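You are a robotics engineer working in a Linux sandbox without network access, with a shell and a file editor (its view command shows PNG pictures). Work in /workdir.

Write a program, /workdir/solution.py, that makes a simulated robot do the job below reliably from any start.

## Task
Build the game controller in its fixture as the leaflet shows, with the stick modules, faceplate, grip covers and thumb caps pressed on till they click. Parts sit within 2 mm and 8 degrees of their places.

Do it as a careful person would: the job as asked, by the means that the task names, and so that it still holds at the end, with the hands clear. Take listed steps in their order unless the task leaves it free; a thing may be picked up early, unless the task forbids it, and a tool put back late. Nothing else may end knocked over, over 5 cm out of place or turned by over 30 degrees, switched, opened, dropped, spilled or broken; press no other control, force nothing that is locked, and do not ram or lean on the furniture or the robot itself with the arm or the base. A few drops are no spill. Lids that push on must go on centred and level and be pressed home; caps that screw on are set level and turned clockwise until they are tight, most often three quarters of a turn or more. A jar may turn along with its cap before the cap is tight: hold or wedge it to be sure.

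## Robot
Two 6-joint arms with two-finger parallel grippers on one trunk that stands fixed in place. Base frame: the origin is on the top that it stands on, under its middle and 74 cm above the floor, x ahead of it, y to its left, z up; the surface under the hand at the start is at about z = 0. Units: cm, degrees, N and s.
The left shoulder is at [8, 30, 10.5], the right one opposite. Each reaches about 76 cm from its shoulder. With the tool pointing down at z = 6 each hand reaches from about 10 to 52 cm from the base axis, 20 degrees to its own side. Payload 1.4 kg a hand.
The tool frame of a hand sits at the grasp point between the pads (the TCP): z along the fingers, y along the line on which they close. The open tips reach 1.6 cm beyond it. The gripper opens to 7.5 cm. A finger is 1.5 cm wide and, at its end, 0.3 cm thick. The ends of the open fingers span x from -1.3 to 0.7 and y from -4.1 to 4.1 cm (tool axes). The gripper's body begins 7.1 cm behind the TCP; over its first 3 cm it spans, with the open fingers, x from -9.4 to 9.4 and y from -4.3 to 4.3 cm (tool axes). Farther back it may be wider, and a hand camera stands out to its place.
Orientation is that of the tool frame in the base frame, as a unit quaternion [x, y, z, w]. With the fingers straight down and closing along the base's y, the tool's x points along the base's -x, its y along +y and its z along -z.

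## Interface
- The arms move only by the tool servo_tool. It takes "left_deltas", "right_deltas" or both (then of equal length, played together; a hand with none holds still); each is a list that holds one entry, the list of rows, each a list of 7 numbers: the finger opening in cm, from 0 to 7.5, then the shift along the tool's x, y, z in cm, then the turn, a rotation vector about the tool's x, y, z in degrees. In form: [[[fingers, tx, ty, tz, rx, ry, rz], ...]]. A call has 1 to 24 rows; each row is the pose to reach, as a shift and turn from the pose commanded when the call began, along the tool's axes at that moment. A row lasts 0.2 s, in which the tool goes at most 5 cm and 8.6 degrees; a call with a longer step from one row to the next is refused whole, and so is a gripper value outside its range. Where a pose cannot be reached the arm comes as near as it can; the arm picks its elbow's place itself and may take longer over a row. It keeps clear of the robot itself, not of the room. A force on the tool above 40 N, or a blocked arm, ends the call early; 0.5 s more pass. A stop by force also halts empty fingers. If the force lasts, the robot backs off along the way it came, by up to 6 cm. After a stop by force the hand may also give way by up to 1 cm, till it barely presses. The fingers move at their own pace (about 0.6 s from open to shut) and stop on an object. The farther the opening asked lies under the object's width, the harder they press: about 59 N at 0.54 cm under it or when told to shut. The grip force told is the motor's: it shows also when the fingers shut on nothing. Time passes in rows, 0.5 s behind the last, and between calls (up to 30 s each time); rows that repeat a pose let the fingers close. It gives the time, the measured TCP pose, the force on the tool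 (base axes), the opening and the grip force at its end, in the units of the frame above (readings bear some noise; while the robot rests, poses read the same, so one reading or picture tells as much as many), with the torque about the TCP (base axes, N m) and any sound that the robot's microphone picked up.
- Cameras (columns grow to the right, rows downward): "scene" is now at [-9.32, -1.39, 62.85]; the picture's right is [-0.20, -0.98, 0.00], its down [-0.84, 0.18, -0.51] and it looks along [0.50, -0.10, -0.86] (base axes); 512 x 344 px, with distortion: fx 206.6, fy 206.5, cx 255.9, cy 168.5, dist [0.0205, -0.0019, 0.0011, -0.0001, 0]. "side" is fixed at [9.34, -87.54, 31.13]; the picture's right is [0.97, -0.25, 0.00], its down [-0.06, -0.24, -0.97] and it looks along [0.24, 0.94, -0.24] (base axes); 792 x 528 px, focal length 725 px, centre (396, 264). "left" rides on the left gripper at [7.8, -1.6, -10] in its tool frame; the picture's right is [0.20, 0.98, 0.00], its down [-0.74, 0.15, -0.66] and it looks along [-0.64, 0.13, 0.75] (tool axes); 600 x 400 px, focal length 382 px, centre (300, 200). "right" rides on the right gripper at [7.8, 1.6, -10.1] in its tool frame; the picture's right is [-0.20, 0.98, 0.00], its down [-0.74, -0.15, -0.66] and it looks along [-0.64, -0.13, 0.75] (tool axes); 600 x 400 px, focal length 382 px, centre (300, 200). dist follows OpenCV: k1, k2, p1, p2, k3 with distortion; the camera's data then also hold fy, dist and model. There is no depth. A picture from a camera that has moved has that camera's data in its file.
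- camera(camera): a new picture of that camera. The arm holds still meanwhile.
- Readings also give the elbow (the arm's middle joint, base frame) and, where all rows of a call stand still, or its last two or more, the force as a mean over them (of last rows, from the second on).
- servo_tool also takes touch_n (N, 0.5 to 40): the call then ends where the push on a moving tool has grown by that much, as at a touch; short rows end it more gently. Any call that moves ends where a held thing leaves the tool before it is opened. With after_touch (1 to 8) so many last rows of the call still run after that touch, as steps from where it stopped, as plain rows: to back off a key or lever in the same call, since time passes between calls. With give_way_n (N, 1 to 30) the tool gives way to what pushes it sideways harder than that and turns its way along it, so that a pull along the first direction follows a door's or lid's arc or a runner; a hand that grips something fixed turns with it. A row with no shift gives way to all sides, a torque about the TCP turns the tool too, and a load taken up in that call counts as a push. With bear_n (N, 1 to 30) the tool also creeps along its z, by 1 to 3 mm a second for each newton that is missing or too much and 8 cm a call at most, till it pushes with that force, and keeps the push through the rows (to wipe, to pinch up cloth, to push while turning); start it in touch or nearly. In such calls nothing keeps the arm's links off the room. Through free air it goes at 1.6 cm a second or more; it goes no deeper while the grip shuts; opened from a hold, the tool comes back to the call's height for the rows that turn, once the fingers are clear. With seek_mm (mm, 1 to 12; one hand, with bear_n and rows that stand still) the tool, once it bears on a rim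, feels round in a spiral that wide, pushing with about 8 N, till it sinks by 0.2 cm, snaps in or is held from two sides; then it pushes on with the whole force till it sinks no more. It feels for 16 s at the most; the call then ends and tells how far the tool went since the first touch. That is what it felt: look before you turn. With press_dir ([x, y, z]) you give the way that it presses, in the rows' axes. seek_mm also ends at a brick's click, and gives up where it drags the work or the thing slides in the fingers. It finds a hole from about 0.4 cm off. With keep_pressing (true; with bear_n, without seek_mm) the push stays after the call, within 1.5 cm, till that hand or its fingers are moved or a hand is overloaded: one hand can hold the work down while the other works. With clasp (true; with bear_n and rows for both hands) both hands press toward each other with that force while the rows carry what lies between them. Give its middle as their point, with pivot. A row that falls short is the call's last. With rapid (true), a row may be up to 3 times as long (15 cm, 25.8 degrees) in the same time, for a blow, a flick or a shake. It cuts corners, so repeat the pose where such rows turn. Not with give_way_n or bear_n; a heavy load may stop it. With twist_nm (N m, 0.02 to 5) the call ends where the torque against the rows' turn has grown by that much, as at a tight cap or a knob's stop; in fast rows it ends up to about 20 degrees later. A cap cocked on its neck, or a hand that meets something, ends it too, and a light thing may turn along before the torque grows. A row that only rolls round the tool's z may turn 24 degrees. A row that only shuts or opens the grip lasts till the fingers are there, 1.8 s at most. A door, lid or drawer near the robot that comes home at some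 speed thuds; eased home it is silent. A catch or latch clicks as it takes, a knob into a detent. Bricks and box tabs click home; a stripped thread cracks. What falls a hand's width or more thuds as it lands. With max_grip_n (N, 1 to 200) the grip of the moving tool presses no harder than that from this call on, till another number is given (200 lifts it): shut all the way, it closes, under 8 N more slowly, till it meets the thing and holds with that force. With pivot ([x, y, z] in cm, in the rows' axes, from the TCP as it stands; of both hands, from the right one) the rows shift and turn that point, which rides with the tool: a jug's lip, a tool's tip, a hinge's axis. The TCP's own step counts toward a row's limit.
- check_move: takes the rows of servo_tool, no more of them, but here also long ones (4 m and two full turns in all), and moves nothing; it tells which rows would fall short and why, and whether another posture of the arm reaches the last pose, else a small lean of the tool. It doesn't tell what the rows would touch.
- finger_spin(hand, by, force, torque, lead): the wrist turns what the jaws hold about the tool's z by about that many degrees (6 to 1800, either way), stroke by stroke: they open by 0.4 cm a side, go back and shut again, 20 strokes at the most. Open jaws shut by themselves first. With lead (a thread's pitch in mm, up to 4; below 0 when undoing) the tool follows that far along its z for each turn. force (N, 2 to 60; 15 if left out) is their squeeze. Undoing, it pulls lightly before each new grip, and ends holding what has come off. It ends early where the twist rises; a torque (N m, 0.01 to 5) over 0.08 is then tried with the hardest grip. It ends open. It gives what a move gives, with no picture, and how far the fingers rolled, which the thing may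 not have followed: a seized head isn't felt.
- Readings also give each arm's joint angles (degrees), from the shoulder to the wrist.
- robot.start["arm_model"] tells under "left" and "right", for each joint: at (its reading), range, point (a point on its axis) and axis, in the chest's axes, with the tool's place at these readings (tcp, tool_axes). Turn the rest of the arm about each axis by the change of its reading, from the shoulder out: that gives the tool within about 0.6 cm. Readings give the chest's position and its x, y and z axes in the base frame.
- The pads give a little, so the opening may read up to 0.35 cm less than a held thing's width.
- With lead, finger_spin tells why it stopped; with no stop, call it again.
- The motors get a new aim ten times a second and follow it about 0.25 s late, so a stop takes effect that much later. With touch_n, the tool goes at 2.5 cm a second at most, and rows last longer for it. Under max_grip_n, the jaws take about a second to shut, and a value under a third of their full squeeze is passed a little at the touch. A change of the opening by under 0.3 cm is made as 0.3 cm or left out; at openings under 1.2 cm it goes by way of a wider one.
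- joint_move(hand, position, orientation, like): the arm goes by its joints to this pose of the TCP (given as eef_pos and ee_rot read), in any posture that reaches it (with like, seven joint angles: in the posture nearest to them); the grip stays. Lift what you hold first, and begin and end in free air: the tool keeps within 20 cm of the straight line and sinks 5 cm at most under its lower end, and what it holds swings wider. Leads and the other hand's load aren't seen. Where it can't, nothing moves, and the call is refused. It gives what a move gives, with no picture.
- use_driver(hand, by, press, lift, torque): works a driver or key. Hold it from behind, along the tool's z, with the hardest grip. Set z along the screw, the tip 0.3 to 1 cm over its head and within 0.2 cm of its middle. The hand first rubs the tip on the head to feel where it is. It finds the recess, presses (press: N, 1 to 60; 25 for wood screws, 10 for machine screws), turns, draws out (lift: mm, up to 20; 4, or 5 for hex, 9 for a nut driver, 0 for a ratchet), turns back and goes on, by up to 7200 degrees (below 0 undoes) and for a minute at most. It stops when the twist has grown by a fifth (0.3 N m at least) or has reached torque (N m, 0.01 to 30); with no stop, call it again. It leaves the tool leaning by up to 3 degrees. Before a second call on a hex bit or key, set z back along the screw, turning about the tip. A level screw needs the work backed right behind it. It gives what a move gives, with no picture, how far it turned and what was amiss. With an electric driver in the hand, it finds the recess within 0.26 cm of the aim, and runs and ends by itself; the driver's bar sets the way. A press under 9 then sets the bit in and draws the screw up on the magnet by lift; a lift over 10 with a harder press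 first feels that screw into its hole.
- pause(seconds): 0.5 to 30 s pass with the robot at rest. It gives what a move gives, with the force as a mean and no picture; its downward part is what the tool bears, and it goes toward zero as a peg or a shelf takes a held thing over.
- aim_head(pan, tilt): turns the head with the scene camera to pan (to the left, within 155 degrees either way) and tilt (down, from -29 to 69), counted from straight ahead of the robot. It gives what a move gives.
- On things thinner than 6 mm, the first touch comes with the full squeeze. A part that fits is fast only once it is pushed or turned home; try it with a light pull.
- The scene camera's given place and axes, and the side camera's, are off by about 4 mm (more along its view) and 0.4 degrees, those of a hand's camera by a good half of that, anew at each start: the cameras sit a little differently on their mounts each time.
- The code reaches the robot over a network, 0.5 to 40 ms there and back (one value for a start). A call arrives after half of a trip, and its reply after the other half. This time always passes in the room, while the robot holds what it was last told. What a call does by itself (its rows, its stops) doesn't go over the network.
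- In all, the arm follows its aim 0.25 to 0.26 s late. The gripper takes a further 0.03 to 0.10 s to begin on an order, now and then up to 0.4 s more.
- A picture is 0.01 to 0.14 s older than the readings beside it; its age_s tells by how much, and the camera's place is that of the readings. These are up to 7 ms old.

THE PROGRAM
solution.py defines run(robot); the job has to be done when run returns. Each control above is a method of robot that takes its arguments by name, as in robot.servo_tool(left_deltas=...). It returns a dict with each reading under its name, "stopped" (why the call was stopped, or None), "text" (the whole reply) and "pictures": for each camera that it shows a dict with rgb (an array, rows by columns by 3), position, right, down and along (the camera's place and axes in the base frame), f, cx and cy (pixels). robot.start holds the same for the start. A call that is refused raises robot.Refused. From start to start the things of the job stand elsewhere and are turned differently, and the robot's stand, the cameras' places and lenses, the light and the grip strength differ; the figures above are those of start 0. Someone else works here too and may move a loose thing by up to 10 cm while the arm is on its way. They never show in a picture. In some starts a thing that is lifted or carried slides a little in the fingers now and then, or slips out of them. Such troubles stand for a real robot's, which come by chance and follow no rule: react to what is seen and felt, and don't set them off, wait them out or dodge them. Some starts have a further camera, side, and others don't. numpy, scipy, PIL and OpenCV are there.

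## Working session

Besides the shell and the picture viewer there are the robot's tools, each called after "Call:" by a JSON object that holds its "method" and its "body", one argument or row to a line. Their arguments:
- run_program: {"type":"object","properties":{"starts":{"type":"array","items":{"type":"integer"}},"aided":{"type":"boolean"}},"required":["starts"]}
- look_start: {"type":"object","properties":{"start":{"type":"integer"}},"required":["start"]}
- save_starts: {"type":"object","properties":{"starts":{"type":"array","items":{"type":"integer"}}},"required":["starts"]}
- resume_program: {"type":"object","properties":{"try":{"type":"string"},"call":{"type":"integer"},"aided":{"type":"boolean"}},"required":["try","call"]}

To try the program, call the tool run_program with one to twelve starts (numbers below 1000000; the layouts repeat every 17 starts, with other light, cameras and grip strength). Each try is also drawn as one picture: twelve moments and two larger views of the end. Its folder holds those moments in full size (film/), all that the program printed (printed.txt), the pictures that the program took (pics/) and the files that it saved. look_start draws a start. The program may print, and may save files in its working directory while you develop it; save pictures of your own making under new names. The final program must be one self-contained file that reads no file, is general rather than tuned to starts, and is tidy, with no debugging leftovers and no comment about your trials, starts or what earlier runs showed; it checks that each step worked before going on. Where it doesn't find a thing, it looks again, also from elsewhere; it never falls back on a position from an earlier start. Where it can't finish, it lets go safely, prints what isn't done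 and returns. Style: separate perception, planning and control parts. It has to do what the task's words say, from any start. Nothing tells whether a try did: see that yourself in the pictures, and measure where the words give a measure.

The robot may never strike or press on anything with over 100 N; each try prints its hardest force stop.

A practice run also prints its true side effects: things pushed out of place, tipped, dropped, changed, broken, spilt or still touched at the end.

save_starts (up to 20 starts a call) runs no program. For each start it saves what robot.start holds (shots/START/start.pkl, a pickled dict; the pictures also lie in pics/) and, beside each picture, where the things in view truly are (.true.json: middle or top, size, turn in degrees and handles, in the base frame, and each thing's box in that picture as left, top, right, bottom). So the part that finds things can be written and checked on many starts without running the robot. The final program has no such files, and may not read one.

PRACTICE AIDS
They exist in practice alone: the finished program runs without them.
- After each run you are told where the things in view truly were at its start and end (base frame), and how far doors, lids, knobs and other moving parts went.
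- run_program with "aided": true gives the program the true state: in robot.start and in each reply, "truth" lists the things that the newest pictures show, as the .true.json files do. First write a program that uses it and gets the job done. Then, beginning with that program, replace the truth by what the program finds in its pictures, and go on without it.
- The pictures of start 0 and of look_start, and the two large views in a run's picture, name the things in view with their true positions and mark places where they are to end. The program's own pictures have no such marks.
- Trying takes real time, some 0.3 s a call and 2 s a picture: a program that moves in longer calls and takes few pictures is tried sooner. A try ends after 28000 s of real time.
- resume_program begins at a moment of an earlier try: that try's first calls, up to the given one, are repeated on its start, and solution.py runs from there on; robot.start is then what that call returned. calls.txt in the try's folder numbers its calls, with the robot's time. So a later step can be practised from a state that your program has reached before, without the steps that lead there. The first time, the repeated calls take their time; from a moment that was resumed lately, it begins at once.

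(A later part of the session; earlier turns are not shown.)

```bash
cd /workdir; cat src/10_geom* src/25_parts* src/30_fitting*
```

```text
from functools import cached_property, lru_cache
from itertools import product

import cv2
import numpy as np
from scipy.optimize import least_squares
from scipy.spatial import ConvexHull, Delaunay
from scipy.spatial.transform import Rotation

# =====================================================================================
# Geometry: rigid transforms and meshes (cm; degrees unless a name says otherwise)
# =====================================================================================

DEG = np.pi / 180


def rot(vector):
    """Rotation matrix of a rotation vector in degrees."""
    return cv2.Rodrigues(np.asarray(vector, float) * DEG)[0]


def rotvec(matrix):
    return Rotation.from_matrix(matrix).as_rotvec() / DEG


def pose(position=(0, 0, 0), rotation=None):
    result = np.eye(4)
    result[:3, 3] = position
    if rotation is not None:
        result[:3, :3] = rotation
    return result


def flat(x=0.0, y=0.0, z=0.0, yaw=0.0):
    return pose((x, y, z), rot((0, 0, yaw)))


def inv(transform):
    back = transform[:3, :3].T
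    return pose(-back @ transform[:3, 3], back)


def apply(transform, points):
    return np.asarray(points) @ transform[:3, :3].T + transform[:3, 3]


def carried(transforms, points):
    """Points placed by each of a stack of transforms."""
    return points @ np.swapaxes(transforms[..., :3, :3], -1, -2) + transforms[..., None, :3, 3]


def lowest(transforms, points):
    return carried(transforms, points)[..., 2].min(-1)


def step_of(twist):
    """Transform of a shift and a rotation vector."""
    return pose(twist[:3], rot(twist[3:]))


def twist_of(transform):
    return np.r_[transform[:3, 3], rotvec(transform[:3, :3])]


def skew(v):
    return np.array([[0, -v[2], v[1]], [v[2], 0, -v[0]], [-v[1], v[0], 0]])


def adjoint(transform):
    """Carries a small twist from a transform's inner frame to its outer frame."""
    turn = transform[:3, :3]
    result = np.zeros((6, 6))
    result[:3, :3] = result[3:, 3:] = turn
    result[:3, 3:] = skew(transform[:3, 3]) @ turn * DEG
    return result


def carried_doubt(transform, covariance):
    """Carries a pose's covariance from a transform's inner frame to its outer frame."""
    return adjoint(transform) @ covariance @ adjoint(transform).T


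def yaw_of(transform):
    m = transform
    return np.arctan2(m[1, 0] - m[0, 1], m[0, 0] + m[1, 1]) / DEG


def tilt_of(transform):
    return np.arccos(np.clip(transform[2, 2], -1, 1)) / DEG


def wrap(angle, period=360.0):
    return (angle + period / 2) % period - period / 2


def unit(v):
    return v / np.maximum(np.linalg.norm(v, axis=-1, keepdims=True), 1e-12)


def spread(*sigmas):
    """Covariance with these standard deviations."""
    return np.diag(np.square(np.array(sigmas, float)))


def rect(x0, x1, y0, y1):
    return np.array([(x0, y0), (x1, y0), (x1, y1), (x0, y1)], float)


def arc(x, y, radius, first, last, count):
    angle = np.linspace(first, last, count) * DEG
    return np.c_[x + radius * np.cos(angle), y + radius * np.sin(angle)]


def circle(x, y, radius, count=20):
    return arc(x, y, radius, 0, 360, count + 1)[:-1]


def counterclockwise(outline):
    outline = np.asarray(outline, float)
    x, y = outline[:, 0], outline[:, 1]
    return outline if x @ np.roll(y, -1) > y @ np.roll(x, -1) else outline[::-1]


def inset(outline, distance):
    """Outline with each side moved inward."""
    outline = counterclockwise(outline)
    side = unit(np.roll(outline, -1, 0) - outline)
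    after = np.c_[-side[:, 1], side[:, 0]]
    before = np.roll(after, 1, 0)
    return outline + distance * (before + after) / (1 + (before * after).sum(1))[:, None]


def inside(outline, points):
    a, b = outline[None], np.roll(outline, -1, 0)[None]
    x, y = points[:, :1], points[:, 1:2]
    straddles = (a[..., 1] > y) != (b[..., 1] > y)
    along = (y - a[..., 1]) / np.where(straddles, b[..., 1] - a[..., 1], 1)
    return (straddles & (x < a[..., 0] + along * (b[..., 0] - a[..., 0]))).sum(1) % 2 == 1


def triangles_of(loops):
    """Counterclockwise triangles (n, 3, 2) that fill the first loop without the others."""
    if len(loops) == 1 and cv2.isContourConvex(loops[0].astype(np.float32)):
        loop = loops[0]
        return np.array([loop[[0, k, k + 1]] for k in range(1, len(loop) - 1)])
    loops = list(loops)
    for _ in range(8):
        points = np.vstack(loops)
        corners = Delaunay(points).simplices
        have = {frozenset(pair) for t in corners for pair in (t[:2], t[1:], t[::2])}
        first, complete = 0, True
        for k, loop in enumerate(loops):
            n = len(loop)
            missing = [i for i in range(n) if {first + i, first + (i + 1) % n} not in have]
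            middles = (loop + np.roll(loop, -1, 0))[missing] / 2
            loops[k] = np.insert(loop, np.array(missing, int) + 1, middles, 0)
            first, complete = first + n, complete and not missing
        if complete:
            break
    triangles = points[corners]
    within = sum(inside(loop, triangles.mean(1)) for loop in loops) % 2 == 1
    return np.array([counterclockwise(t) for t in triangles[within]])


class Mesh:
    """Coloured triangles, and the edges between faces with the normals on both sides."""

    def __init__(self, triangles, colours, edges, edge_normals):
        self.triangles, self.colours = triangles, colours
        self.edges, self.edge_normals = edges, edge_normals
        self.normals = unit(np.cross(triangles[:, 1] - triangles[:, 0], triangles[:, 2] - triangles[:, 0]))
        self.points = triangles.reshape(-1, 3)
        self.size = np.ptp(self.points, axis=0).max()

    def moved(self, transform):
        turn = transform[:3, :3]
        order = slice(None, None, 1 if np.linalg.det(turn) > 0 else -1)
        return Mesh(apply(transform, self.triangles[:, order]), self.colours,
                    apply(transform, self.edges), self.edge_normals @ turn.T)

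    def mirrored(self):
        return self.moved(np.diag([1.0, -1.0, 1.0, 1.0]))


def join(*meshes):
    return Mesh(*(np.concatenate([getattr(m, name) for m in meshes])
                  for name in ("triangles", "colours", "edges", "edge_normals")))


def both_sides(mesh):
    return join(mesh, mesh.mirrored())


def loft(levels, colour, holes=(), top_colour=None):
    """Solid through the outlines [(outline, z), ...] from below, with holes right through."""
    low, high = levels[0][1], levels[-1][1]
    outer = [(counterclockwise(outline), z) for outline, z in levels]
    holes = [counterclockwise(hole)[::-1] for hole in holes]
    triangles, edges, normals = [], [], []
    for wall in [outer] + [[(hole, low), (hole, high)] for hole in holes]:
        rings = np.array([np.c_[outline, np.full(len(outline), z)] for outline, z in wall])
        ahead = np.roll(rings, -1, 1)
        a, b, c, d = rings[:-1], ahead[:-1], ahead[1:], rings[1:]
        facing = unit(np.cross(c - a, d - b))
        up = np.broadcast_to([0.0, 0.0, 1.0], rings[:1].shape)
        stack = np.concatenate([-up, facing, up])
        triangles += [np.stack([a, b, c], 2), np.stack([a, c, d], 2)]
        edges += [np.stack([rings, ahead], 2), np.stack([a, d], 2)]
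        normals += [np.stack([stack[:-1], stack[1:]], 2), np.stack([np.roll(facing, 1, 1), facing], 2)]
    for (outline, z), order in ((outer[0], -1), (outer[-1], 1)):
        cap = triangles_of([outline] + holes)[:, ::order]
        triangles.append(np.concatenate([cap, np.full(cap.shape[:2] + (1,), z)], 2))
    triangles = np.concatenate([t.reshape(-1, 3, 3) for t in triangles])
    colours = np.tile(np.array(colour, float), (len(triangles), 1))
    if top_colour is not None:
        colours[-len(cap):] = top_colour
    return Mesh(triangles, colours, np.concatenate([e.reshape(-1, 2, 3) for e in edges]),
                np.concatenate([n.reshape(-1, 2, 3) for n in normals]))


def prism(outline, low, high, colour, holes=(), top_colour=None):
    return loft([(outline, low), (outline, high)], colour, holes, top_colour)


def frame(outline, width, low, high, colour):
    return prism(outline, low, high, colour, [inset(outline, width)])


def lathe(profile, colour, x=0.0, y=0.0, count=20):
    """Round solid with the profile [(radius, z), ...]."""
    return loft([(circle(x, y, radius, count), z) for radius, z in profile], colour)


def post(radius, low, high, colour, x=0.0, y=0.0):
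    return lathe([(radius, low), (radius, high)], colour, x, y, 12 if radius < 0.45 else 24)


def pebble(x0, x1, y0, y1, low, high, radius, colour):
    """Box with rounded edges."""
    def outline(r):
        corners = rect(x1 - radius, x0 + radius, y1 - radius, y0 + radius)
        return np.vstack([arc(*corner, r, 90 * k, 90 * k + 90, 4) for k, corner in enumerate(corners)])

    rise = [(outline(r), radius - h) for h, r in arc(0, 0, radius, 2, 90, 4)]
    return loft([(o, low + h) for o, h in rise] + [(o, high - h) for o, h in rise[::-1]], colour)


def both(half):
    return -half, half


class Shape:
    """A kind of part. Its frame lies under it, with the fixture's axes once the part is seated.

    It looks the same after each of its turns. A pinch is (x, y, direction, width, heights, handicap):
    where the fingers may close across it.
    """

    def __init__(self, name, mesh, symmetry, pinches, stand=0.0):
        self.name, self.mesh, self.pinches, self.stand = name, mesh, pinches, stand
        self.turns = np.array([flat(yaw=yaw) for yaw in range(0, 360, 360 // symmetry)])
        self.round = symmetry > 4
        volumes = np.linalg.det(mesh.triangles)
        self.middle = volumes @ mesh.triangles.sum(1) / 4 / volumes.sum()
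        self.extent = np.ptp(mesh.points, axis=0)
        self.size = self.extent.max()
        hull = ConvexHull(mesh.points)
        self.hull = mesh.points[hull.vertices]
        self.rests = [flat(*-self.middle[:2])] + self.other_rests(hull.equations)
        areas = np.linalg.norm(np.cross(*np.moveaxis(mesh.triangles[:, 1:] - mesh.triangles[:, :1], 1, 0)), axis=1)
        paints, which = np.unique(mesh.colours, axis=0, return_inverse=True)
        self.paints = paints[np.bincount(which.ravel(), areas) > 0.01 * areas.sum()]

    def other_rests(self, planes):
        """Poses, with the middle over the origin, in which the part lies firmly on a table but not upright."""
        depths = -(planes[:, :3] @ self.middle + planes[:, 3])
        ups, rests = [np.array([0.0, 0.0, 1.0])], []
        for depth, up in zip(np.sort(depths), -planes[np.argsort(depths), :3]):
            firm = (planes[:, :3] @ (self.middle - depth * up) + planes[:, 3] < 1e-4).all()
            if firm and (self.turns[:, :3, :3] @ up @ np.transpose(ups)).max() < 0.9 and depth < depths.min() + 1.2:
                turn = Rotation.align_vectors([(0, 0, 1)], [up])[0].as_matrix()
                rests.append(pose((0, 0, depth) - turn @ self.middle, turn))
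                ups.append(up)
        return rests


def face_button(name, colour):
    return Shape(name + " face button", button_mesh(colour), 24, [(0, 0, 0, 1.07, (0.6, 0.9, 1.2, 1.35), 0)])


def stick_module(name, colour):
    return Shape(name + " stick module", module_mesh(colour), 1,
                 [(0.13, 0, 0, 1.58, (0.8, 0.95, 1.1), 0), (0, 0.13, 90, 1.58, (1.1, 1.2), 0.5)])


def thumb_cap(name, colour):
    return Shape(name + " thumb cap", cap_mesh(colour), 24, [(0, 0, 0, 1.77, (1.3, 1.45), 0)])


def grip_cover(name, side):
    mesh = cover_mesh() if side > 0 else cover_mesh().mirrored()
    return Shape(name + " grip cover", mesh, 1, [(-0.05, 0.15 * side, 0, 3.75, (0.7, 0.9, 1.1), 0),
                                                 (0.2, 0.1 * side, 90 - 7 * side, 3.2, (0.7, 0.9, 1.1), 3)])


MOTOR = Shape("rumble motor", motor_mesh(), 1, [(0, 0, 90, 1.6, (0.7, 0.9, 1.0, 1.1), 0), (-0.3, 0, 0, 2.09, (0.9, 1.0, 1.1), 3)])
BATTERY = Shape("battery pack", battery_mesh(), 2, [(0, 0, 90, 4.6, (0.45, 0.55, 0.65), 0), (0, 0, 0, 3.0, (0.45, 0.55, 0.65), 0)])
SHOULDER = Shape("shoulder button", shoulder_mesh(), 1,
                 [(0.22, 0, 0, 1.33, (0.7, 0.9, 1.0, 1.1, 1.25), 0), (0.45, 0, 90, 2.42, (0.7, 0.9, 1.0, 1.1, 1.25), 3)])
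BOARD = Shape("circuit board", board_mesh(), 1, [(0, 0, 0, 4.33, (0.02, 0.1), 0), (1.68, 0, 0, 0.8, (0.6, 0.7), 3)], stand=0.9)
FACEPLATE = Shape("faceplate", faceplate_mesh(), 1, [(0, y, 0, 5.67, (0.9, 1.2, 1.5), abs(y) / 2) for y in (0, -2.5, 2.5)])
PAD = Shape("direction pad", pad_mesh(), 4, [(0, 0, 0, 2.54, (1.6, 1.7), 0), (0, 0, 0, 0.87, (0.5, 0.8), 3)])
CENTRE = Shape("centre button", centre_mesh(), 2,
               [(0, 0, 0, 0.84, (0.6, 0.9, 1.1, 1.25), 0), (0, 0, 90, 1.74, (0.6, 0.9, 1.1, 1.25), 0.5)])


class Step:
    """One part's way into its seat, which is given in the fixture's frame.

    From the entry height over the seat on, the part is guided. It may be let go from the release height.
    """

    def __init__(self, shape, seat, entry, release=0.0, clicks=False):
        self.shape, self.seat, self.entry, self.release, self.clicks = shape, seat, entry, release, clicks


def leaflet():
    """The steps in the leaflet's order."""
    board, plate = flat(1.576, 0, 2.451), flat(1.90, 0, 2.731)
    sides = (("orange", ORANGE, 1), ("purple", PURPLE, -1))
    sticks = {side: board @ flat(-0.819, 2.099 * side, 0.161) for side in (1, -1)}
    buttons = (("yellow", (180, 155, 34)), ("green", (40, 119, 58)), ("blue", (46, 93, 164)), ("red", (155, 50, 45)))
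    sunk = 0.66
    return [
        *(Step(MOTOR, flat(-2.32, 6.49 * side, 2.257), 0.43, 0.15) for side in (1, -1)),
        Step(BATTERY, flat(1.341, 0, 1.547), 0.48, 0.25),
        *(Step(SHOULDER, flat(4.625, 3.996 * side, 2.019), 0.71, 0.2) for side in (1, -1)),
        Step(BOARD, board, 1.13, 0.6),
        *(Step(stick_module(name, colour), sticks[side], 0.28, clicks=True) for name, colour, side in sides),
        *(Step(grip_cover(name, side), flat(-2.9, 6.3 * side, 2.731), 0.3, clicks=True) for name, side in (("left", 1), ("right", -1))),
        Step(FACEPLATE, plate, 0.3, clicks=True),
        *(Step(face_button(*button), plate @ flat(x, y, sunk), 1.41, 0.85) for button, (x, y) in zip(buttons, circle(0.149, -5.308, 1.203, 4))),
        Step(CENTRE, plate @ flat(1.352, 0, sunk + 0.04), 1.37, 0.6),
        Step(PAD, plate @ flat(0.149, 5.308, sunk), 1.41, 0.4),
        *(Step(thumb_cap(name, colour), sticks[side] @ flat(z=1.5), 0.7, clicks=True) for name, colour, side in sides)]


STEPS = leaflet()
# =====================================================================================
# Perception, part 1: drawing meshes into a camera and fitting their edges to a picture
# =====================================================================================


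class View:
    """A picture with its lens. Poses given to its methods lead from a mesh to the camera."""

    def __init__(self, picture):
        self.rgb = np.ascontiguousarray(picture["rgb"], np.uint8)
        self.f = float(picture["f"])
        self.centre = np.array([picture["cx"], picture["cy"]], float) - 0.5
        self.height, self.width = self.rgb.shape[:2]
        self.smooth = cv2.GaussianBlur(self.rgb.astype(np.float32), (0, 0), 0.6)
        self.hidden = None

    def project(self, points):
        return points[..., :2] / np.maximum(points[..., 2:], 0.1) * self.f + self.centre

    def rays(self, pixels):
        xy = (np.asarray(pixels, float) - self.centre) / self.f
        return np.concatenate([xy, np.ones_like(xy[..., :1])], -1)

    def window(self, points, margin):
        pixels = self.project(points)
        low = np.clip(np.floor(pixels.min(0)) - margin, 0, (self.width, self.height))
        high = np.clip(np.ceil(pixels.max(0)) + margin + 1, 0, (self.width, self.height))
        return (*low.astype(int), *high.astype(int))


def expand(first, counts):
    """For runs of consecutive integers: which run each member is of, and its value."""
    run = np.repeat(np.arange(len(counts)), counts)
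    return run, np.arange(len(run)) + (first - np.cumsum(counts) + counts)[run]


class Drawing:
    """Z-buffer of the items [(mesh, pose), ...] within a window of a view."""

    def __init__(self, view, items, window, up):
        self.x0, self.y0, x1, y1 = window
        width, height = max(x1 - self.x0, 1), max(y1 - self.y0, 1)
        corners = np.concatenate([apply(at, mesh.triangles) for mesh, at in items])
        normals = np.concatenate([mesh.normals @ at[:3, :3].T for mesh, at in items])
        owners = np.concatenate([np.full(len(mesh.normals), k) for k, (mesh, _) in enumerate(items)])
        colours = np.concatenate([mesh.colours for mesh, _ in items])
        offset = (normals * corners[:, 0]).sum(1)
        pixels = view.project(corners) - (self.x0, self.y0)
        low, high = pixels.min(1), pixels.max(1)
        keep = ((offset < -1e-4) & (corners[..., 2].min(1) > 0.5) & (high >= 0).all(1)
                & (low <= (width - 1, height - 1)).all(1))
        pixels, normals, offset = pixels[keep], normals[keep], offset[keep]
        slope = normals[:, :2] / (view.f * offset[:, None])
        planes = np.c_[slope, normals[:, 2] / offset + slope @ ((self.x0, self.y0) - view.centre)]
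        top = np.maximum(np.ceil(low[keep, 1]), 0).astype(int)
        bottom = np.minimum(np.floor(high[keep, 1]), height - 1).astype(int)
        of_row, y = expand(top, np.maximum(bottom - top + 1, 0))
        a, b = pixels[of_row], np.roll(pixels, -1, 1)[of_row]
        share = (y[:, None] - a[..., 1]) / (b[..., 1] - a[..., 1] + 1e-12)
        x = a[..., 0] + share * (b[..., 0] - a[..., 0])
        crosses = (share >= 0) & (share <= 1)
        left = np.clip(np.ceil(np.where(crosses, x, 1e6).min(1)), 0, width).astype(int)
        right = np.clip(np.floor(np.where(crosses, x, -1e6).max(1)), -1, width - 1).astype(int)
        span, x = expand(left, np.maximum(right - left + 1, 0))
        nearness = (planes[of_row, 1] * y + planes[of_row, 2])[span] + planes[of_row, 0][span] * x
        buffer = np.zeros(width * height, np.int64)
        np.maximum.at(buffer, (y * width)[span] + x, ((nearness * 1e8).astype(np.int64) << 16) + of_row[span] + 1)
        self.face = (buffer & 0xFFFF).reshape(height, width)
        self.planes = np.vstack([np.zeros(3), planes])
        self.owners = np.r_[-1, owners[keep]]
        self.normals = np.vstack([up, normals])
        self.paints = np.vstack([np.zeros(3), colours[keep]])
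        self.shades = 0.7 + 0.3 * np.maximum(self.normals @ up, -0.5)

    def faces_at(self, pixels):
        height, width = self.face.shape
        x = np.clip(np.rint(pixels[..., 0]).astype(int) - self.x0, 0, width - 1)
        y = np.clip(np.rint(pixels[..., 1]).astype(int) - self.y0, 0, height - 1)
        return self.face[y, x]

    def depth(self, faces, pixels):
        plane = self.planes[faces]
        nearness = (plane[..., :2] * (pixels - (self.x0, self.y0))).sum(-1) + plane[..., 2]
        return 1 / np.maximum(nearness, 1e-4)


class Edges:
    """Points on a mesh's visible edges, with the places where the picture has such an edge."""

    def __init__(self, view, mesh, at, others, up, ground, spacing=3.0, drawing=None):
        self.view = view
        eye = inv(at)[:3, 3]
        facing = (mesh.edge_normals * (eye - mesh.edges[:, :1])).sum(2) > 0
        sharp = (mesh.edge_normals[:, 0] * mesh.edge_normals[:, 1]).sum(1) < 0.8
        ends = apply(at, mesh.edges)
        which = np.flatnonzero(((facing[:, 0] != facing[:, 1]) | facing[:, 0] & sharp) & (ends[..., 2].min(1) > 1))
        ends = view.project(ends[which])
        along = ends[:, 1] - ends[:, 0]
        length = np.linalg.norm(along, axis=1)
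        counts = np.where(length > 1, np.maximum(np.rint(length / spacing), 1), 0).astype(int)
        run, k = expand(np.zeros(len(counts), int), counts)
        self.edge, self.share = which[run], ((k + 0.5) / counts[run])[:, None]
        self.weight = np.minimum(length[run] / counts[run] / spacing, 1)
        self.points = mesh.edges[self.edge, 0] * (1 - self.share) + mesh.edges[self.edge, 1] * self.share
        self.normal = (unit(along) @ np.array([[0.0, 1.0], [-1.0, 0.0]]))[run]
        self.pixels = view.project(apply(at, self.points))
        self._keep(((self.pixels > 2) & (self.pixels < (view.width - 3, view.height - 3))).all(1))
        if view.hidden is not None:
            self._keep(~view.hidden[self.pixels[:, 1].astype(int), self.pixels[:, 0].astype(int)])
        self.contrast = np.zeros((len(self.edge), 3))
        self.outline = np.zeros(len(self.edge), bool)
        if not len(self.edge):
            return
        placed = apply(at, self.points)
        drawing = drawing or Drawing(view, [(mesh, at)] + list(others), view.window(placed, 5), up)
        offsets = np.array([-2.4, -1.0, 0.0, 1.0, 2.4])
        faces = drawing.faces_at(self.pixels[:, None] + offsets[:, None] * self.normal[:, None])
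        gap = drawing.depth(faces, self.pixels[:, None]) - placed[:, 2:]
        owners = drawing.owners[faces]
        paints = np.where(owners[..., None] < 0, ground, drawing.paints[faces])
        colours = paints * drawing.shades[faces][..., None]
        self.contrast = colours[:, 3] - colours[:, 1]
        self.outline = (owners[:, 1] == 0) != (owners[:, 3] == 0)
        strength = np.abs(self.contrast).max(1)
        crowding = np.maximum(np.abs(colours[:, 0] - colours[:, 1]), np.abs(colours[:, 4] - colours[:, 3])).max(1)
        self.weight *= np.where(crowding > 0.5 * strength, 0.3, 1.0)
        rounded = ~sharp[self.edge] & (gap[:, 1:4].max(1) > 0.1) & (gap[:, 1:4].min(1) > -0.7)
        covered = (gap[:, 1:4] < -0.04).any(1) & ~rounded | ((gap < -0.3) & (owners > 0)).any(1)
        self._keep(~covered & ((strength > 2) | self.outline))

    def _keep(self, chosen):
        for name in ("edge", "share", "weight", "points", "normal", "pixels", "contrast", "outline"):
            if hasattr(self, name):
                setattr(self, name, getattr(self, name)[chosen])

    def responses(self, reach):
        """How much the picture looks like the expected edge, each pixel along the normals."""
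        across = np.arange(-reach - 2, reach + 3)[:, None] * self.normal[:, None] + self.pixels[:, None]
        along = self.normal[:, None, ::-1] * (1.2, -1.2)
        profile = sum(cv2.remap(self.view.smooth, (across + k * along).astype(np.float32), None,
                                cv2.INTER_LINEAR, borderMode=cv2.BORDER_REPLICATE) for k in (-1, 0, 1)) / 3
        change = profile[:, 2:] - profile[:, :-2]
        light = change.mean(2)
        level = profile[:, 1:-1] + 4
        tint = change - level * (light / level.mean(2))[..., None]
        wanted_light = self.contrast.mean(1)
        wanted_tint = self.contrast - wanted_light[:, None]
        coloured = np.linalg.norm(wanted_tint, axis=1) > 12
        certain = np.where(coloured, np.abs(wanted_light) > 45, np.abs(wanted_light) > 4)
        light = light * np.where(wanted_light < 0, -1, 1)[:, None]
        light = np.where(light > 0, light, -light * np.where(certain, 0.25, 1.0)[:, None])
        agreeing = ((change - change.mean(2, keepdims=True)) * unit(wanted_tint)[:, None]).sum(2)
        hue = np.linalg.norm(tint, axis=2)
        response = np.where(coloured[:, None], np.hypot(np.maximum(agreeing, 0), 0.6 * light), light)
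        response *= np.where(coloured[:, None] & (agreeing < 0) & (hue > 4), 0.3, 1.0)
        if self.view.hidden is not None:
            x = np.clip(across[:, 1:-1, 0], 0, self.view.width - 1).astype(int)
            y = np.clip(across[:, 1:-1, 1], 0, self.view.height - 1).astype(int)
            response[self.view.hidden[y, x]] = 0
        return response

    def search(self, reach):
        """Keeps the three best edge places within reach of each point."""
        response = self.responses(reach)
        before, middle, after = response[:, :-2], response[:, 1:-1], response[:, 2:]
        peak = np.where((middle >= before) & (middle > after), middle, 0)
        best = np.argsort(-peak, 1)[:, :3]
        fine = 0.5 * (after - before) / np.maximum(2 * middle - before - after, 1e-6)
        self.found = best - reach + np.clip(np.take_along_axis(fine, best, 1), -0.5, 0.5)
        strength = np.take_along_axis(peak, best, 1)
        self.trust = strength ** 2 / (strength ** 2 + 25) * np.sqrt(strength / np.maximum(strength[:, :1], 1e-6))

    def residuals(self, at, scale):
        """Pixel distances to the likeliest edge places, their weights, and their slopes by position."""
        placed = apply(at, self.points)
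        moved = ((self.view.project(placed) - self.pixels) * self.normal).sum(1)
        distance = moved[:, None] - self.found
        belief = self.trust / (1 + (distance / scale) ** 2) ** 2
        rows, best = np.arange(len(moved)), belief.argmax(1)
        depth = np.maximum(placed[:, 2:], 0.1)
        slope = np.c_[self.normal, -(self.normal * placed[:, :2] / depth).sum(1)] * self.view.f / depth
        return distance[rows, best], belief[rows, best] * self.weight, slope @ at[:3, :3]

    def equations(self, at, scale):
        """Normal equations for a twist in the mesh's frame."""
        distance, weight, slope = self.residuals(at, scale)
        jacobian = np.c_[slope, np.cross(self.points, slope) * DEG]
        return (jacobian.T * weight) @ jacobian, (jacobian.T * weight) @ distance

    def support(self, at):
        """Share of the expected edges that the picture shows in place."""
        return self.residuals(at, 1.5)[1].sum() / max(self.weight.sum(), 1e-6)


def weakened(information, pull, doubt):
    """Normal equations after adding an error of this covariance to what they measure."""
    keep = np.linalg.inv(np.eye(6) + information @ doubt)
    return keep @ information, keep @ pull


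class Fit:
    """The pose of a mesh in a camera's frame that best lays its edges on the picture's."""

    ROUGH = ((12, 6, 3), (6, 3, 2), (3, 1.5, 1))
    FINE = ((6, 3, 2), (3, 1.5, 1))
    PIXEL_NOISE, SHAPE_NOISE = 0.8, 0.02

    def __init__(self, view, mesh, expected, covariance, others=(), stages=FINE, at=None):
        """Others, as [(mesh, pose), ...], stand still in the camera's frame."""
        self.at = expected if at is None else at
        prior, self.information, self.support = np.linalg.inv(covariance), np.zeros((6, 6)), 0.0
        spacing = 4.0 if mesh.size > 10 else 2.0
        ray = np.r_[inv(expected)[:3, 3], 0, 0, 0] * self.SHAPE_NOISE / mesh.size
        doubt = np.outer(ray, ray) + spread(0.005, 0.005, 0.005, *[self.SHAPE_NOISE / mesh.size / DEG] * 3)
        for reach, first, last in stages:
            self.edges = Edges(view, mesh, self.at, others, view.up, TABLE, spacing)
            if len(self.edges.edge) < 8:
                break
            self.edges.search(reach)
            for scale in np.geomspace(first, last, 4):
                terms = (term * spacing / 4 / self.PIXEL_NOISE ** 2 for term in self.edges.equations(self.at, scale))
                self.information, vector = weakened(*terms, doubt)
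                away = twist_of(inv(expected) @ self.at)
                self.at = self.at @ step_of(-np.linalg.solve(self.information + prior, vector + prior @ away))
            self.support = self.edges.support(self.at)
        self.covariance = np.linalg.inv(self.information + prior)
        self.pull = (self.information + prior) @ twist_of(inv(expected) @ self.at)
        self.length = self.edges.weight.sum() * spacing


def aimed(view, at, shift):
    """The pose after turning the camera so that the mesh moves by these pixels."""
    old = unit(at[:3, 3])
    new = unit(view.rays(view.project(at[:3, 3]) + shift))
    return pose(rotation=rot(np.cross(old, new) / DEG)) @ at


def peaks(score, count, apart):
    """Columns and rows of the highest separate peaks."""
    score, found = score.copy(), []
    for _ in range(count):
        row, column = np.unravel_index(score.argmax(), score.shape)
        found.append((column, row))
        score[max(row - apart, 0):row + apart + 1, max(column - apart, 0):column + apart + 1] = -np.inf
    return np.array(found)


def likely_shifts(view, mesh, at, up, reach, count, scale=3):
    """Pixel shifts at which a drawing of the mesh looks most like the picture."""
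    drawing = Drawing(view, [(mesh, at)], (0, 0, view.width, view.height), up)
    drawn = drawing.face > 0
    painted = np.where(drawn[..., None], (drawing.paints * drawing.shades[:, None])[drawing.face], TABLE)
    seen = np.ones(drawn.shape) if view.hidden is None else ~view.hidden

    def small(image):
        return cv2.resize(image.astype(np.float32), None, fx=1 / scale, fy=1 / scale, interpolation=cv2.INTER_AREA)

    def features(image, mask):
        light = np.log(image + 10)
        feature = np.dstack([light.mean(2), 1.5 * (light[..., 2] - light[..., 0])])
        weight = mask[..., None]
        local = cv2.GaussianBlur(feature * weight, (0, 0), 8) / (cv2.GaussianBlur(mask, (0, 0), 8)[..., None] + 1e-3)
        return np.clip(feature - local, -0.5, 0.5) * weight

    margin = reach // scale
    picture = cv2.copyMakeBorder(features(small(view.smooth), small(seen)), *[margin] * 4, cv2.BORDER_CONSTANT)
    pattern = features(small(painted), small(cv2.dilate(drawn.astype(np.uint8), np.ones((15, 15)))))
    return (peaks(cv2.matchTemplate(picture, pattern, cv2.TM_CCORR), count, 3) - margin) * scale
```

```bash
cd /workdir; cat src/40_chain* src/47_world* src/49_holding*
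```

```text
# =====================================================================================
# Perception, part 2: the arm's kinematics, and how the true arm differs from its readings
# =====================================================================================

JOINTS = [0, 1, 3, 4, 5, 6]


def turns(axis, angles):
    """Rotation matrices about one axis."""
    cross, angles = skew(axis), np.asarray(angles)[..., None, None] * DEG
    return np.eye(3) + np.sin(angles) * cross + (1 - np.cos(angles)) * (cross @ cross)


def bearing(vectors):
    """Angle of vectors in the arm's plane, from straight up toward straight ahead."""
    return np.arctan2(vectors[..., 0], vectors[..., 2]) / DEG


class Chain:
    """A turning base, three pitch joints, a wrist and a roll. Works on stacks of poses."""

    def __init__(self, model, chest):
        self.low, self.high = np.array(model["range"], float)[JOINTS].T
        self.zero = np.array(model["at"], float)[JOINTS]
        self.points = apply(chest, np.array(model["point"], float)[JOINTS])
        self.axes = unit(np.array(model["axis"], float)[JOINTS]) @ chest[:3, :3].T
        self.tool = chest @ pose(model["tcp"], Rotation.from_matrix(np.array(model["tool_axes"]).T).as_matrix())
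        square = self.zero * (0, 1, 1, 1, 0, 0) + (0, 0, 0, 0, 90, 0)
        self.tool, self.points, self.axes = self.forward(square)
        self.zero = square
        self.wrist = self.points[5] + self.axes[5] * (self.axes[5] @ (self.points[4] - self.points[5]))

    def forward(self, q):
        """The tool's pose, and a point and the direction of each joint's axis."""
        change = np.asarray(q, float) - self.zero
        stack = change.shape[:-1]
        turn, shift = np.broadcast_to(np.eye(3), stack + (3, 3)), np.zeros(stack + (3,))
        points, axes = np.zeros(stack + (6, 3)), np.zeros(stack + (6, 3))
        for k in range(6):
            points[..., k, :], axes[..., k, :] = turn @ self.points[k] + shift, turn @ self.axes[k]
            turn = turn @ turns(self.axes[k], change[..., k])
            shift = points[..., k, :] - turn @ self.points[k]
        tool = np.zeros(stack + (4, 4))
        tool[..., :3, :3], tool[..., :3, 3], tool[..., 3, 3] = turn @ self.tool[:3, :3], turn @ self.tool[:3, 3] + shift, 1
        return tool, points, axes

    def jacobian(self, q, point=None):
        """Shift of a point that rides with the tool, and turn, for a degree of each joint."""
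        tool, points, axes = self.forward(q)
        point = tool[:3, 3] if point is None else point
        return np.vstack([np.cross(axes, point - points).T * DEG, axes.T])

    def inverse(self, tools, margin=3.0):
        """Joint angles with the elbow up, and whether they reach the poses within their ranges."""
        motion = tools @ inv(self.tool)
        wrist = motion[..., :3, :3] @ self.wrist + motion[..., :3, 3] - self.points[0]
        base = np.arctan2(wrist[..., 1], wrist[..., 0]) / DEG * self.axes[0, 2]
        back = turns(self.axes[0], -base)
        wrist, turn = (back @ wrist[..., None])[..., 0] + self.points[0], back @ motion[..., :3, :3]
        pointing = turn @ self.axes[5]
        swing = np.arcsin(np.clip(pointing[..., 1] * np.cross(self.axes[4], self.axes[5])[1], -1, 1)) / DEG
        pitch = wrap(bearing(pointing) - bearing(self.axes[5]))
        rest = turns(self.axes[4], -swing) @ turns(self.axes[1], -pitch) @ turn @ self.axes[4]
        roll = np.arctan2(rest @ np.cross(self.axes[5], self.axes[4]), rest @ self.axes[4]) / DEG
        reach = wrist - turns(self.axes[1], pitch) @ (self.wrist - self.points[3]) - self.points[1]
        upper, lower = self.points[2] - self.points[1], self.points[3] - self.points[2]
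        a, b, c = np.hypot(*upper[::2]), np.hypot(*lower[::2]), np.hypot(reach[..., 0], reach[..., 2])
        cosine = (c ** 2 - a ** 2 - b ** 2) / (2 * a * b)
        bend = np.arccos(np.clip(cosine, -1, 1))
        shoulder = bearing(reach) - np.arctan2(b * np.sin(bend), a + b * np.cos(bend)) / DEG - bearing(upper)
        elbow = bend / DEG - wrap(bearing(lower) - bearing(upper))
        q = self.zero + np.stack([base, shoulder, elbow, pitch - shoulder - elbow, swing, roll], -1)
        return q, (cosine < 0.94) & ((q > self.low + margin) & (q < self.high - margin)).all(-1)

    def joints_of(self, reply, side):
        """Joint angles that agree with both the rounded joint readings and the finer pose readings."""
        q = np.array(reply[side + "_joint angles"], float)[JOINTS]
        jacobian, weight = self.jacobian(q), np.repeat([0.012, 0.06], 3) ** -2.0
        error = offset_between(self.forward(q)[0], read_pose(reply, side))
        return q + np.linalg.solve((jacobian.T * weight) @ jacobian + np.eye(6) / 0.03 ** 2, (jacobian.T * weight) @ error)


def read_pose(reply, side):
    return pose(reply[side + "_eef_pos"], Rotation.from_quat(reply[side + "_ee_rot"]).as_matrix())


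def camera_pose(picture):
    axes = np.array([picture["right"], picture["down"], picture["along"]], float).T
    return pose(picture["position"], Rotation.from_matrix(axes).as_matrix())


def offset_between(start, end):
    """Shift and turn, in the outer axes, from one pose to another."""
    return np.r_[end[:3, 3] - start[:3, 3], rotvec(end[:3, :3] @ start[:3, :3].T)]


class Calibration:
    """Turns joint readings into the true poses of tool and camera, learnt from sightings."""

    BACKLASH = np.array([0.18, 0.06, 0.04, 0.06, 0.10, 0.09])
    BACKLASH_WIDTH = np.array([0.2, 0.6, 0.5, 0.4, 0.4, 0.4])
    BASE, ZEROS, SAG, MOUNT = slice(0, 6), slice(6, 12), slice(12, 18), slice(18, 24)
    USUAL = np.r_[np.zeros(12), 0, 0.05, 0, 0.6, 0.9, 0, np.zeros(6)]
    SPREAD = np.r_[2, 2, 0.6, 1, 1.5, 1, np.full(6, 2.0), 0, 0.03, 0.08, 0.25, 0.15, 0, 0.04, 0.04, 0.04, 0.2, 0.2, 0.2]
    NOISE = np.array([0.04, 0.04, 0.03, 0.11, 0.11, 0.11])

    def __init__(self, chain, mount):
        self.chain, self.mount = chain, mount
        self.values = self.USUAL.copy()
        self.sightings, self.touches, self.table_tone = [], [], None

    def weight_torques(self, q):
        tool, points, axes = self.chain.forward(q)
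        middles = (points[..., 1:4, :] + points[..., 2:5, :]) / 2
        hand = tool[..., :3, :3] @ (-4.5, 0, -10) + tool[..., :3, 3]
        torques = np.zeros(np.shape(q))
        for carriers, newtons, centre in ((2, 12, middles[..., 0, :]), (3, 10, middles[..., 1, :]),
                                          (4, 4.5, middles[..., 2, :]), (6, 9, hand)):
            lever = (centre[..., None, :] - points) / 100
            torque = newtons * (lever[..., 0] * axes[..., 1] - lever[..., 1] * axes[..., 0])
            torques[..., :carriers] += torque[..., :carriers]
        return torques

    def base(self, values):
        foot = pose(self.chain.points[0])
        return foot @ step_of(values[self.BASE]) @ inv(foot)

    def tool(self, q, strain=0.0, values=None):
        """True tool pose at these readings; strain is by how much the aim lies beyond them."""
        values = self.values if values is None else values
        slack = self.BACKLASH * np.tanh(strain / self.BACKLASH_WIDTH)
        true = q + values[self.ZEROS] + values[self.SAG] * self.weight_torques(q) - slack
        return self.base(values) @ self.chain.forward(true)[0]

    def camera(self, values=None):
        """The camera's pose in the tool frame."""
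        return self.mount @ step_of((self.values if values is None else values)[self.MOUNT])

    def joints(self, tools, margin=4.0):
        """Readings at which the tool truly has these poses, and whether they can be reached."""
        true, reached = self.chain.inverse(inv(self.base(self.values)) @ tools, -10)
        q = true - self.values[self.ZEROS] - self.values[self.SAG] * self.weight_torques(true)
        return q, reached & ((q > self.chain.low + margin) & (q < self.chain.high - margin)).all(-1)

    def learn(self, q, strain, camera, covariance):
        """Notes a true camera pose, with its covariance in the camera's own axes."""
        whitening = np.linalg.cholesky(np.linalg.inv(covariance + spread(*self.NOISE))).T
        self.sightings = self.sightings[:30] + self.sightings[30:][-40:] + [(q, strain, inv(camera), whitening)]

    def feel(self, q, strain, height):
        """Notes that the shut fingertips touched a surface of this height."""
        self.touches.append((q, strain, height))

    def solve(self):
        q, strain, seen, whitening = (np.array(column) for column in zip(*self.sightings))
        touch_q, touch_strain, heights = (np.array(column) for column in zip(*self.touches)) if self.touches else [None] * 3
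        free = self.SPREAD > 0

        def values_of(x):
            values = self.USUAL.copy()
            values[free] += x * self.SPREAD[free]
            return values

        def residuals(x):
            values = values_of(x)
            error = seen @ self.tool(q, strain, values) @ self.camera(values)
            error = np.c_[error[:, :3, 3], rotvec(error[:, :3, :3])]
            gaps = lowest(self.tool(touch_q, touch_strain, values), FINGERTIPS) - heights if self.touches else []
            return np.r_[(whitening @ error[..., None]).ravel(), np.divide(gaps, 0.05), x]

        start = (self.values - self.USUAL)[free] / self.SPREAD[free]
        result = least_squares(residuals, start, loss="soft_l1", f_scale=2.0, max_nfev=12)
        self.values = values_of(result.x)
        return np.abs(result.fun[:6 * len(q)]).reshape(-1, 6).max(1)
# =====================================================================================
# Perception, part 4: the map of the table
# =====================================================================================

CELL, CORNER, CELLS = 0.1, np.array([-15.0, -80.0]), (950, 1600)
COARSE = 5 * CELL
GROUND = np.dstack([*(np.mgrid[:CELLS[0] // 5, :CELLS[1] // 5] + 0.5) * COARSE + CORNER[:, None, None], np.zeros((190, 320))])
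TALL = 60.0


def cells_of(points, size=CELL):
    index = ((points[..., :2] - CORNER) / size).astype(int)
    return tuple(np.clip(index[..., k], 0, round(CELLS[k] * CELL / size) - 1) for k in (0, 1))


def raise_to(heights, mesh, at):
    """Raises a height map to the top of a mesh."""
    above = 1000.0
    view = View({"rgb": np.zeros((1, 1, 3)), "f": above / CELL, "cx": 0.0, "cy": 0.0})
    rows, columns = cells_of(apply(at, mesh.points))
    x0, x1, y0, y1 = rows.min(), rows.max() + 1, columns.min(), columns.max() + 1
    camera = pose((*(CORNER + CELL * np.array([x0, y0])), above), np.array([[0, 1, 0], [1, 0, 0], [0, 0, -1]]))
    drawing = Drawing(view, [(mesh, inv(camera) @ at)], (0, 0, y1 - y0, x1 - x0), camera[2, :3])
    top = above - drawing.depth(drawing.face, np.dstack(np.mgrid[:x1 - x0, :y1 - y0][::-1]))
    heights[x0:x1, y0:y1] = np.maximum(heights[x0:x1, y0:y1], top)


def opened(mask, cells):
    return cv2.morphologyEx(mask.astype(np.uint8), cv2.MORPH_OPEN, disc(cells)) > 0


def backdrop_heights(heads, fixture, bases):
    """Coarse heights of whatever is much larger than a part, from where the head can't see the table.

    Such things may rise steeply from their near edge, as the leaflets do, till the table shows behind
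    them. Beyond the table's sides and far edge there may be walls.
    """
    bare = [opened(head.surfaces > 0, 1) for head in heads]

    def seen_through(height):
        return np.any([np.logical_and(*head.sample(mask, GROUND + (0, 0, height))) for head, mask in zip(heads, bare)], 0)

    known = seen_through(0)
    _, patches, stats, _ = cv2.connectedComponentsWithStats(opened(known, 3).astype(np.uint8))
    cells = cv2.findNonZero(((stats[patches, cv2.CC_STAT_AREA] > 400) & (patches > 0)).astype(np.uint8))
    table = cv2.fillConvexPoly(np.zeros(known.shape, np.uint8), cv2.convexHull(np.vstack([cells, cells * np.int32((1, 0))])), 1) > 0
    known |= (np.abs(apply(inv(fixture), GROUND)[..., :2]) < (9, 12)).all(-1) | (GROUND[..., 0] < 2)
    for base in bases:
        known |= np.linalg.norm(GROUND[..., :2] - base[:2], axis=-1) < 17
    large = cv2.morphologyEx((~known).astype(np.uint8), cv2.MORPH_OPEN, np.ones((21, 21)))
    run = np.zeros(large.shape)
    for row in range(1, len(run)):
        run[row] = large[row] * (run[row - 1] + COARSE)
    heights = np.minimum(2.0 * np.maximum(run - 0.5, 0), TALL)
    for height in range(30, 2, -1):
        heights = np.where(seen_through(height), np.minimum(heights, height), heights)
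    return np.where(table, heights, TALL).astype(np.float32)


class Thing:
    """A part with its pose, that pose's covariance in the part's own frame, and how well it matched."""

    def __init__(self, shape, at, doubt=None, score=0.0):
        self.shape, self.at, self.doubt, self.score = shape, at, doubt, score

    @property
    def middle(self):
        return apply(self.at, self.shape.middle)


class World:
    """Where the things are, in a frame that is tied to the head's first sight of the fixture."""

    def __init__(self, fixture, backdrop, bases):
        self.fixture, self.backdrop, self.mounts = fixture, backdrop, np.zeros(CELLS, np.float32)
        raise_to(self.mounts, join(post(4.5, 0, TALL, STEEL), post(6.0, 0, 1.5, STEEL)), flat())
        for base in bases:
            raise_to(self.mounts, prism(rect(*both(3.8), *both(10.3)), 0, 0.6, STEEL), flat(*base[:2]))
        self.trays, self.loose, self.seated = [], [], []

    def items(self, without=None):
        """Meshes and poses of the fixture and of all parts but one."""
        return [(FIXTURE, self.fixture)] + [(thing.shape.mesh, thing.at) for thing in self.seated + self.loose if thing is not without]

    def assembly(self):
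        """The fixture with what is seated in it, as one mesh in its frame."""
        return join(FIXTURE, *(thing.shape.mesh.moved(inv(self.fixture) @ thing.at) for thing in self.seated))

    def floors(self):
        """Height map of what a loose part can lie on."""
        heights = np.zeros(CELLS, np.float32)
        for mesh, at in [(TRAY, tray) for tray in self.trays] + self.items()[:1 + len(self.seated)]:
            raise_to(heights, mesh, at)
        return heights

    def heights(self, without=None):
        """Height map of everything but one thing. Before any part is found, one may lie anywhere."""
        heights = np.maximum(np.kron(self.backdrop, np.ones((5, 5), np.float32)), self.mounts)
        for mesh, at in [(TRAY, tray) for tray in self.trays] + self.items(without):
            raise_to(heights, mesh, at)
        return heights if self.loose or self.seated else np.maximum(heights, 2.6)

    def search_area(self, arms):
        """Points 2 cm apart on the table around the fixture, within reach of an arm."""
        points = GROUND[::4, ::4][self.backdrop[::4, ::4] == 0]
        reach = np.min([np.linalg.norm(points[:, :2] - arm.chain.points[0, :2], axis=1) for arm in arms], 0)
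        return points[(reach > 6) & (reach < 66) & (points[:, 0] > 3) & (np.linalg.norm(points - self.fixture[:3, 3], axis=1) < 48)]
# =====================================================================================
# Perception, part 6: a part in the hand, and its seat
# =====================================================================================


def neighbours(world, place, reach, without=None):
    """Meshes and poses of the known things that come near a place."""
    return [(mesh, at) for mesh, at in world.items(without) + [(TRAY, tray) for tray in world.trays]
            if np.linalg.norm(at[:2, 3] - place[:2]) < 0.7 * mesh.size + reach]


def follow_up(view, world, thing, across):
    """The pose of a thing that may have shifted a little over the table, and its edges' support."""
    others = neighbours(world, thing.middle, thing.shape.size + 2, thing)
    doubt = thing.doubt + level_doubt(thing.at, across, 0.02, 0.1, 10 * across)
    at, _, (fit,) = locate([view], thing.shape.mesh, thing.at, doubt, others, Fit.ROUGH if across > 0.15 else Fit.FINE)
    return view.camera @ fit.at, fit.support


class Hold:
    """A thing between an arm's fingers, with its pose in the tool frame."""

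    def __init__(self, arm, thing, grasp, view, world):
        """The view shows the fingers shut on the thing while that still stands where it stood."""
        self.arm, self.thing, self.shape, self.width = arm, thing, thing.shape, float(grasp.widths)
        turns = inv(view.tool) @ thing.at @ self.shape.turns
        was = turns[np.argmax(np.einsum("kij,ji->k", turns[:, :3, :3], grasp.tools[:3, :3]))]
        pad = pose(PAD_SPOT)
        free = twist_of(inv(pad) @ was @ grasp.tools @ pad) * (1, 0, 1, 0, 1, 0)
        self.usual = pad @ step_of(free) @ inv(pad) @ inv(grasp.tools)
        fit = self.fit(view, neighbours(world, thing.middle, self.shape.size + 2, thing), (0.1, 0.02, 1.5), Fit.FINE)
        self.usual = self.pose = view.mount @ fit.at
        self.support = fit.support

    def fit(self, view, others, doubts, stages):
        """Fits the thing near its usual pose, with doubts across and up the table and in its turn about the pads."""
        across, up, turn = doubts
        at = view.tool @ self.usual
        doubt = level_doubt(at, across, up, 0.1, 0.1) + carried_doubt(inv(self.usual) @ pose(PAD_SPOT), spread(0, 0, 0, turn / 2, turn, turn))
        return Fit(view, self.shape.mesh, inv(view.mount) @ self.usual, doubt, in_camera(view, others), stages)

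    def track(self, view, world):
        """Looks whether the thing sits in the fingers as it did, and finds its new pose if not."""
        others = neighbours(world, apply(view.tool, PAD_SPOT), self.shape.size + 6, self.thing)
        fit = self.fit(view, others, (0.03, 0.03, 1.0), Fit.FINE)
        wide = self.fit(view, others, (0.15, 0.4, 8.0), ((20, 10, 5),) + Fit.ROUGH)
        LOG('track', round(fit.support, 2), round(wide.support, 2), twist_of(inv(self.usual) @ view.mount @ fit.at), twist_of(inv(self.usual) @ view.mount @ wide.at))  #D
        if wide.support > fit.support + 0.1:
            fit, self.usual = wide, view.mount @ wide.at
        if fit.support < 0.3:
            raise Trouble("the %s is not in the fingers as it should be" % self.shape.name)
        self.pose = view.mount @ fit.at

    def points(self):
        """Points of the fingers and the thing, in the tool frame."""
        corners = self.shape.hull[::max(1, len(self.shape.hull) // 24)]
        return np.vstack([hand_points(self.width)[::3], apply(self.pose, np.vstack([corners, corners / 2]))])


def sight_fixture(view, world, others):
    """The fixture's pose by this picture, in the frame in which the arm reckoned its camera."""
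    seen = inv(view.camera) @ world.fixture
    fit = Fit(view, world.assembly(), seen, carried_doubt(inv(seen), 4 * CAMERA_DOUBT), in_camera(view, others), Fit.ROUGH)
    if fit.support < 0.35:
        raise Trouble("the fixture is not seen where it was")
    SHOW(view, fit)  #D
    return view.camera @ fit.at
```

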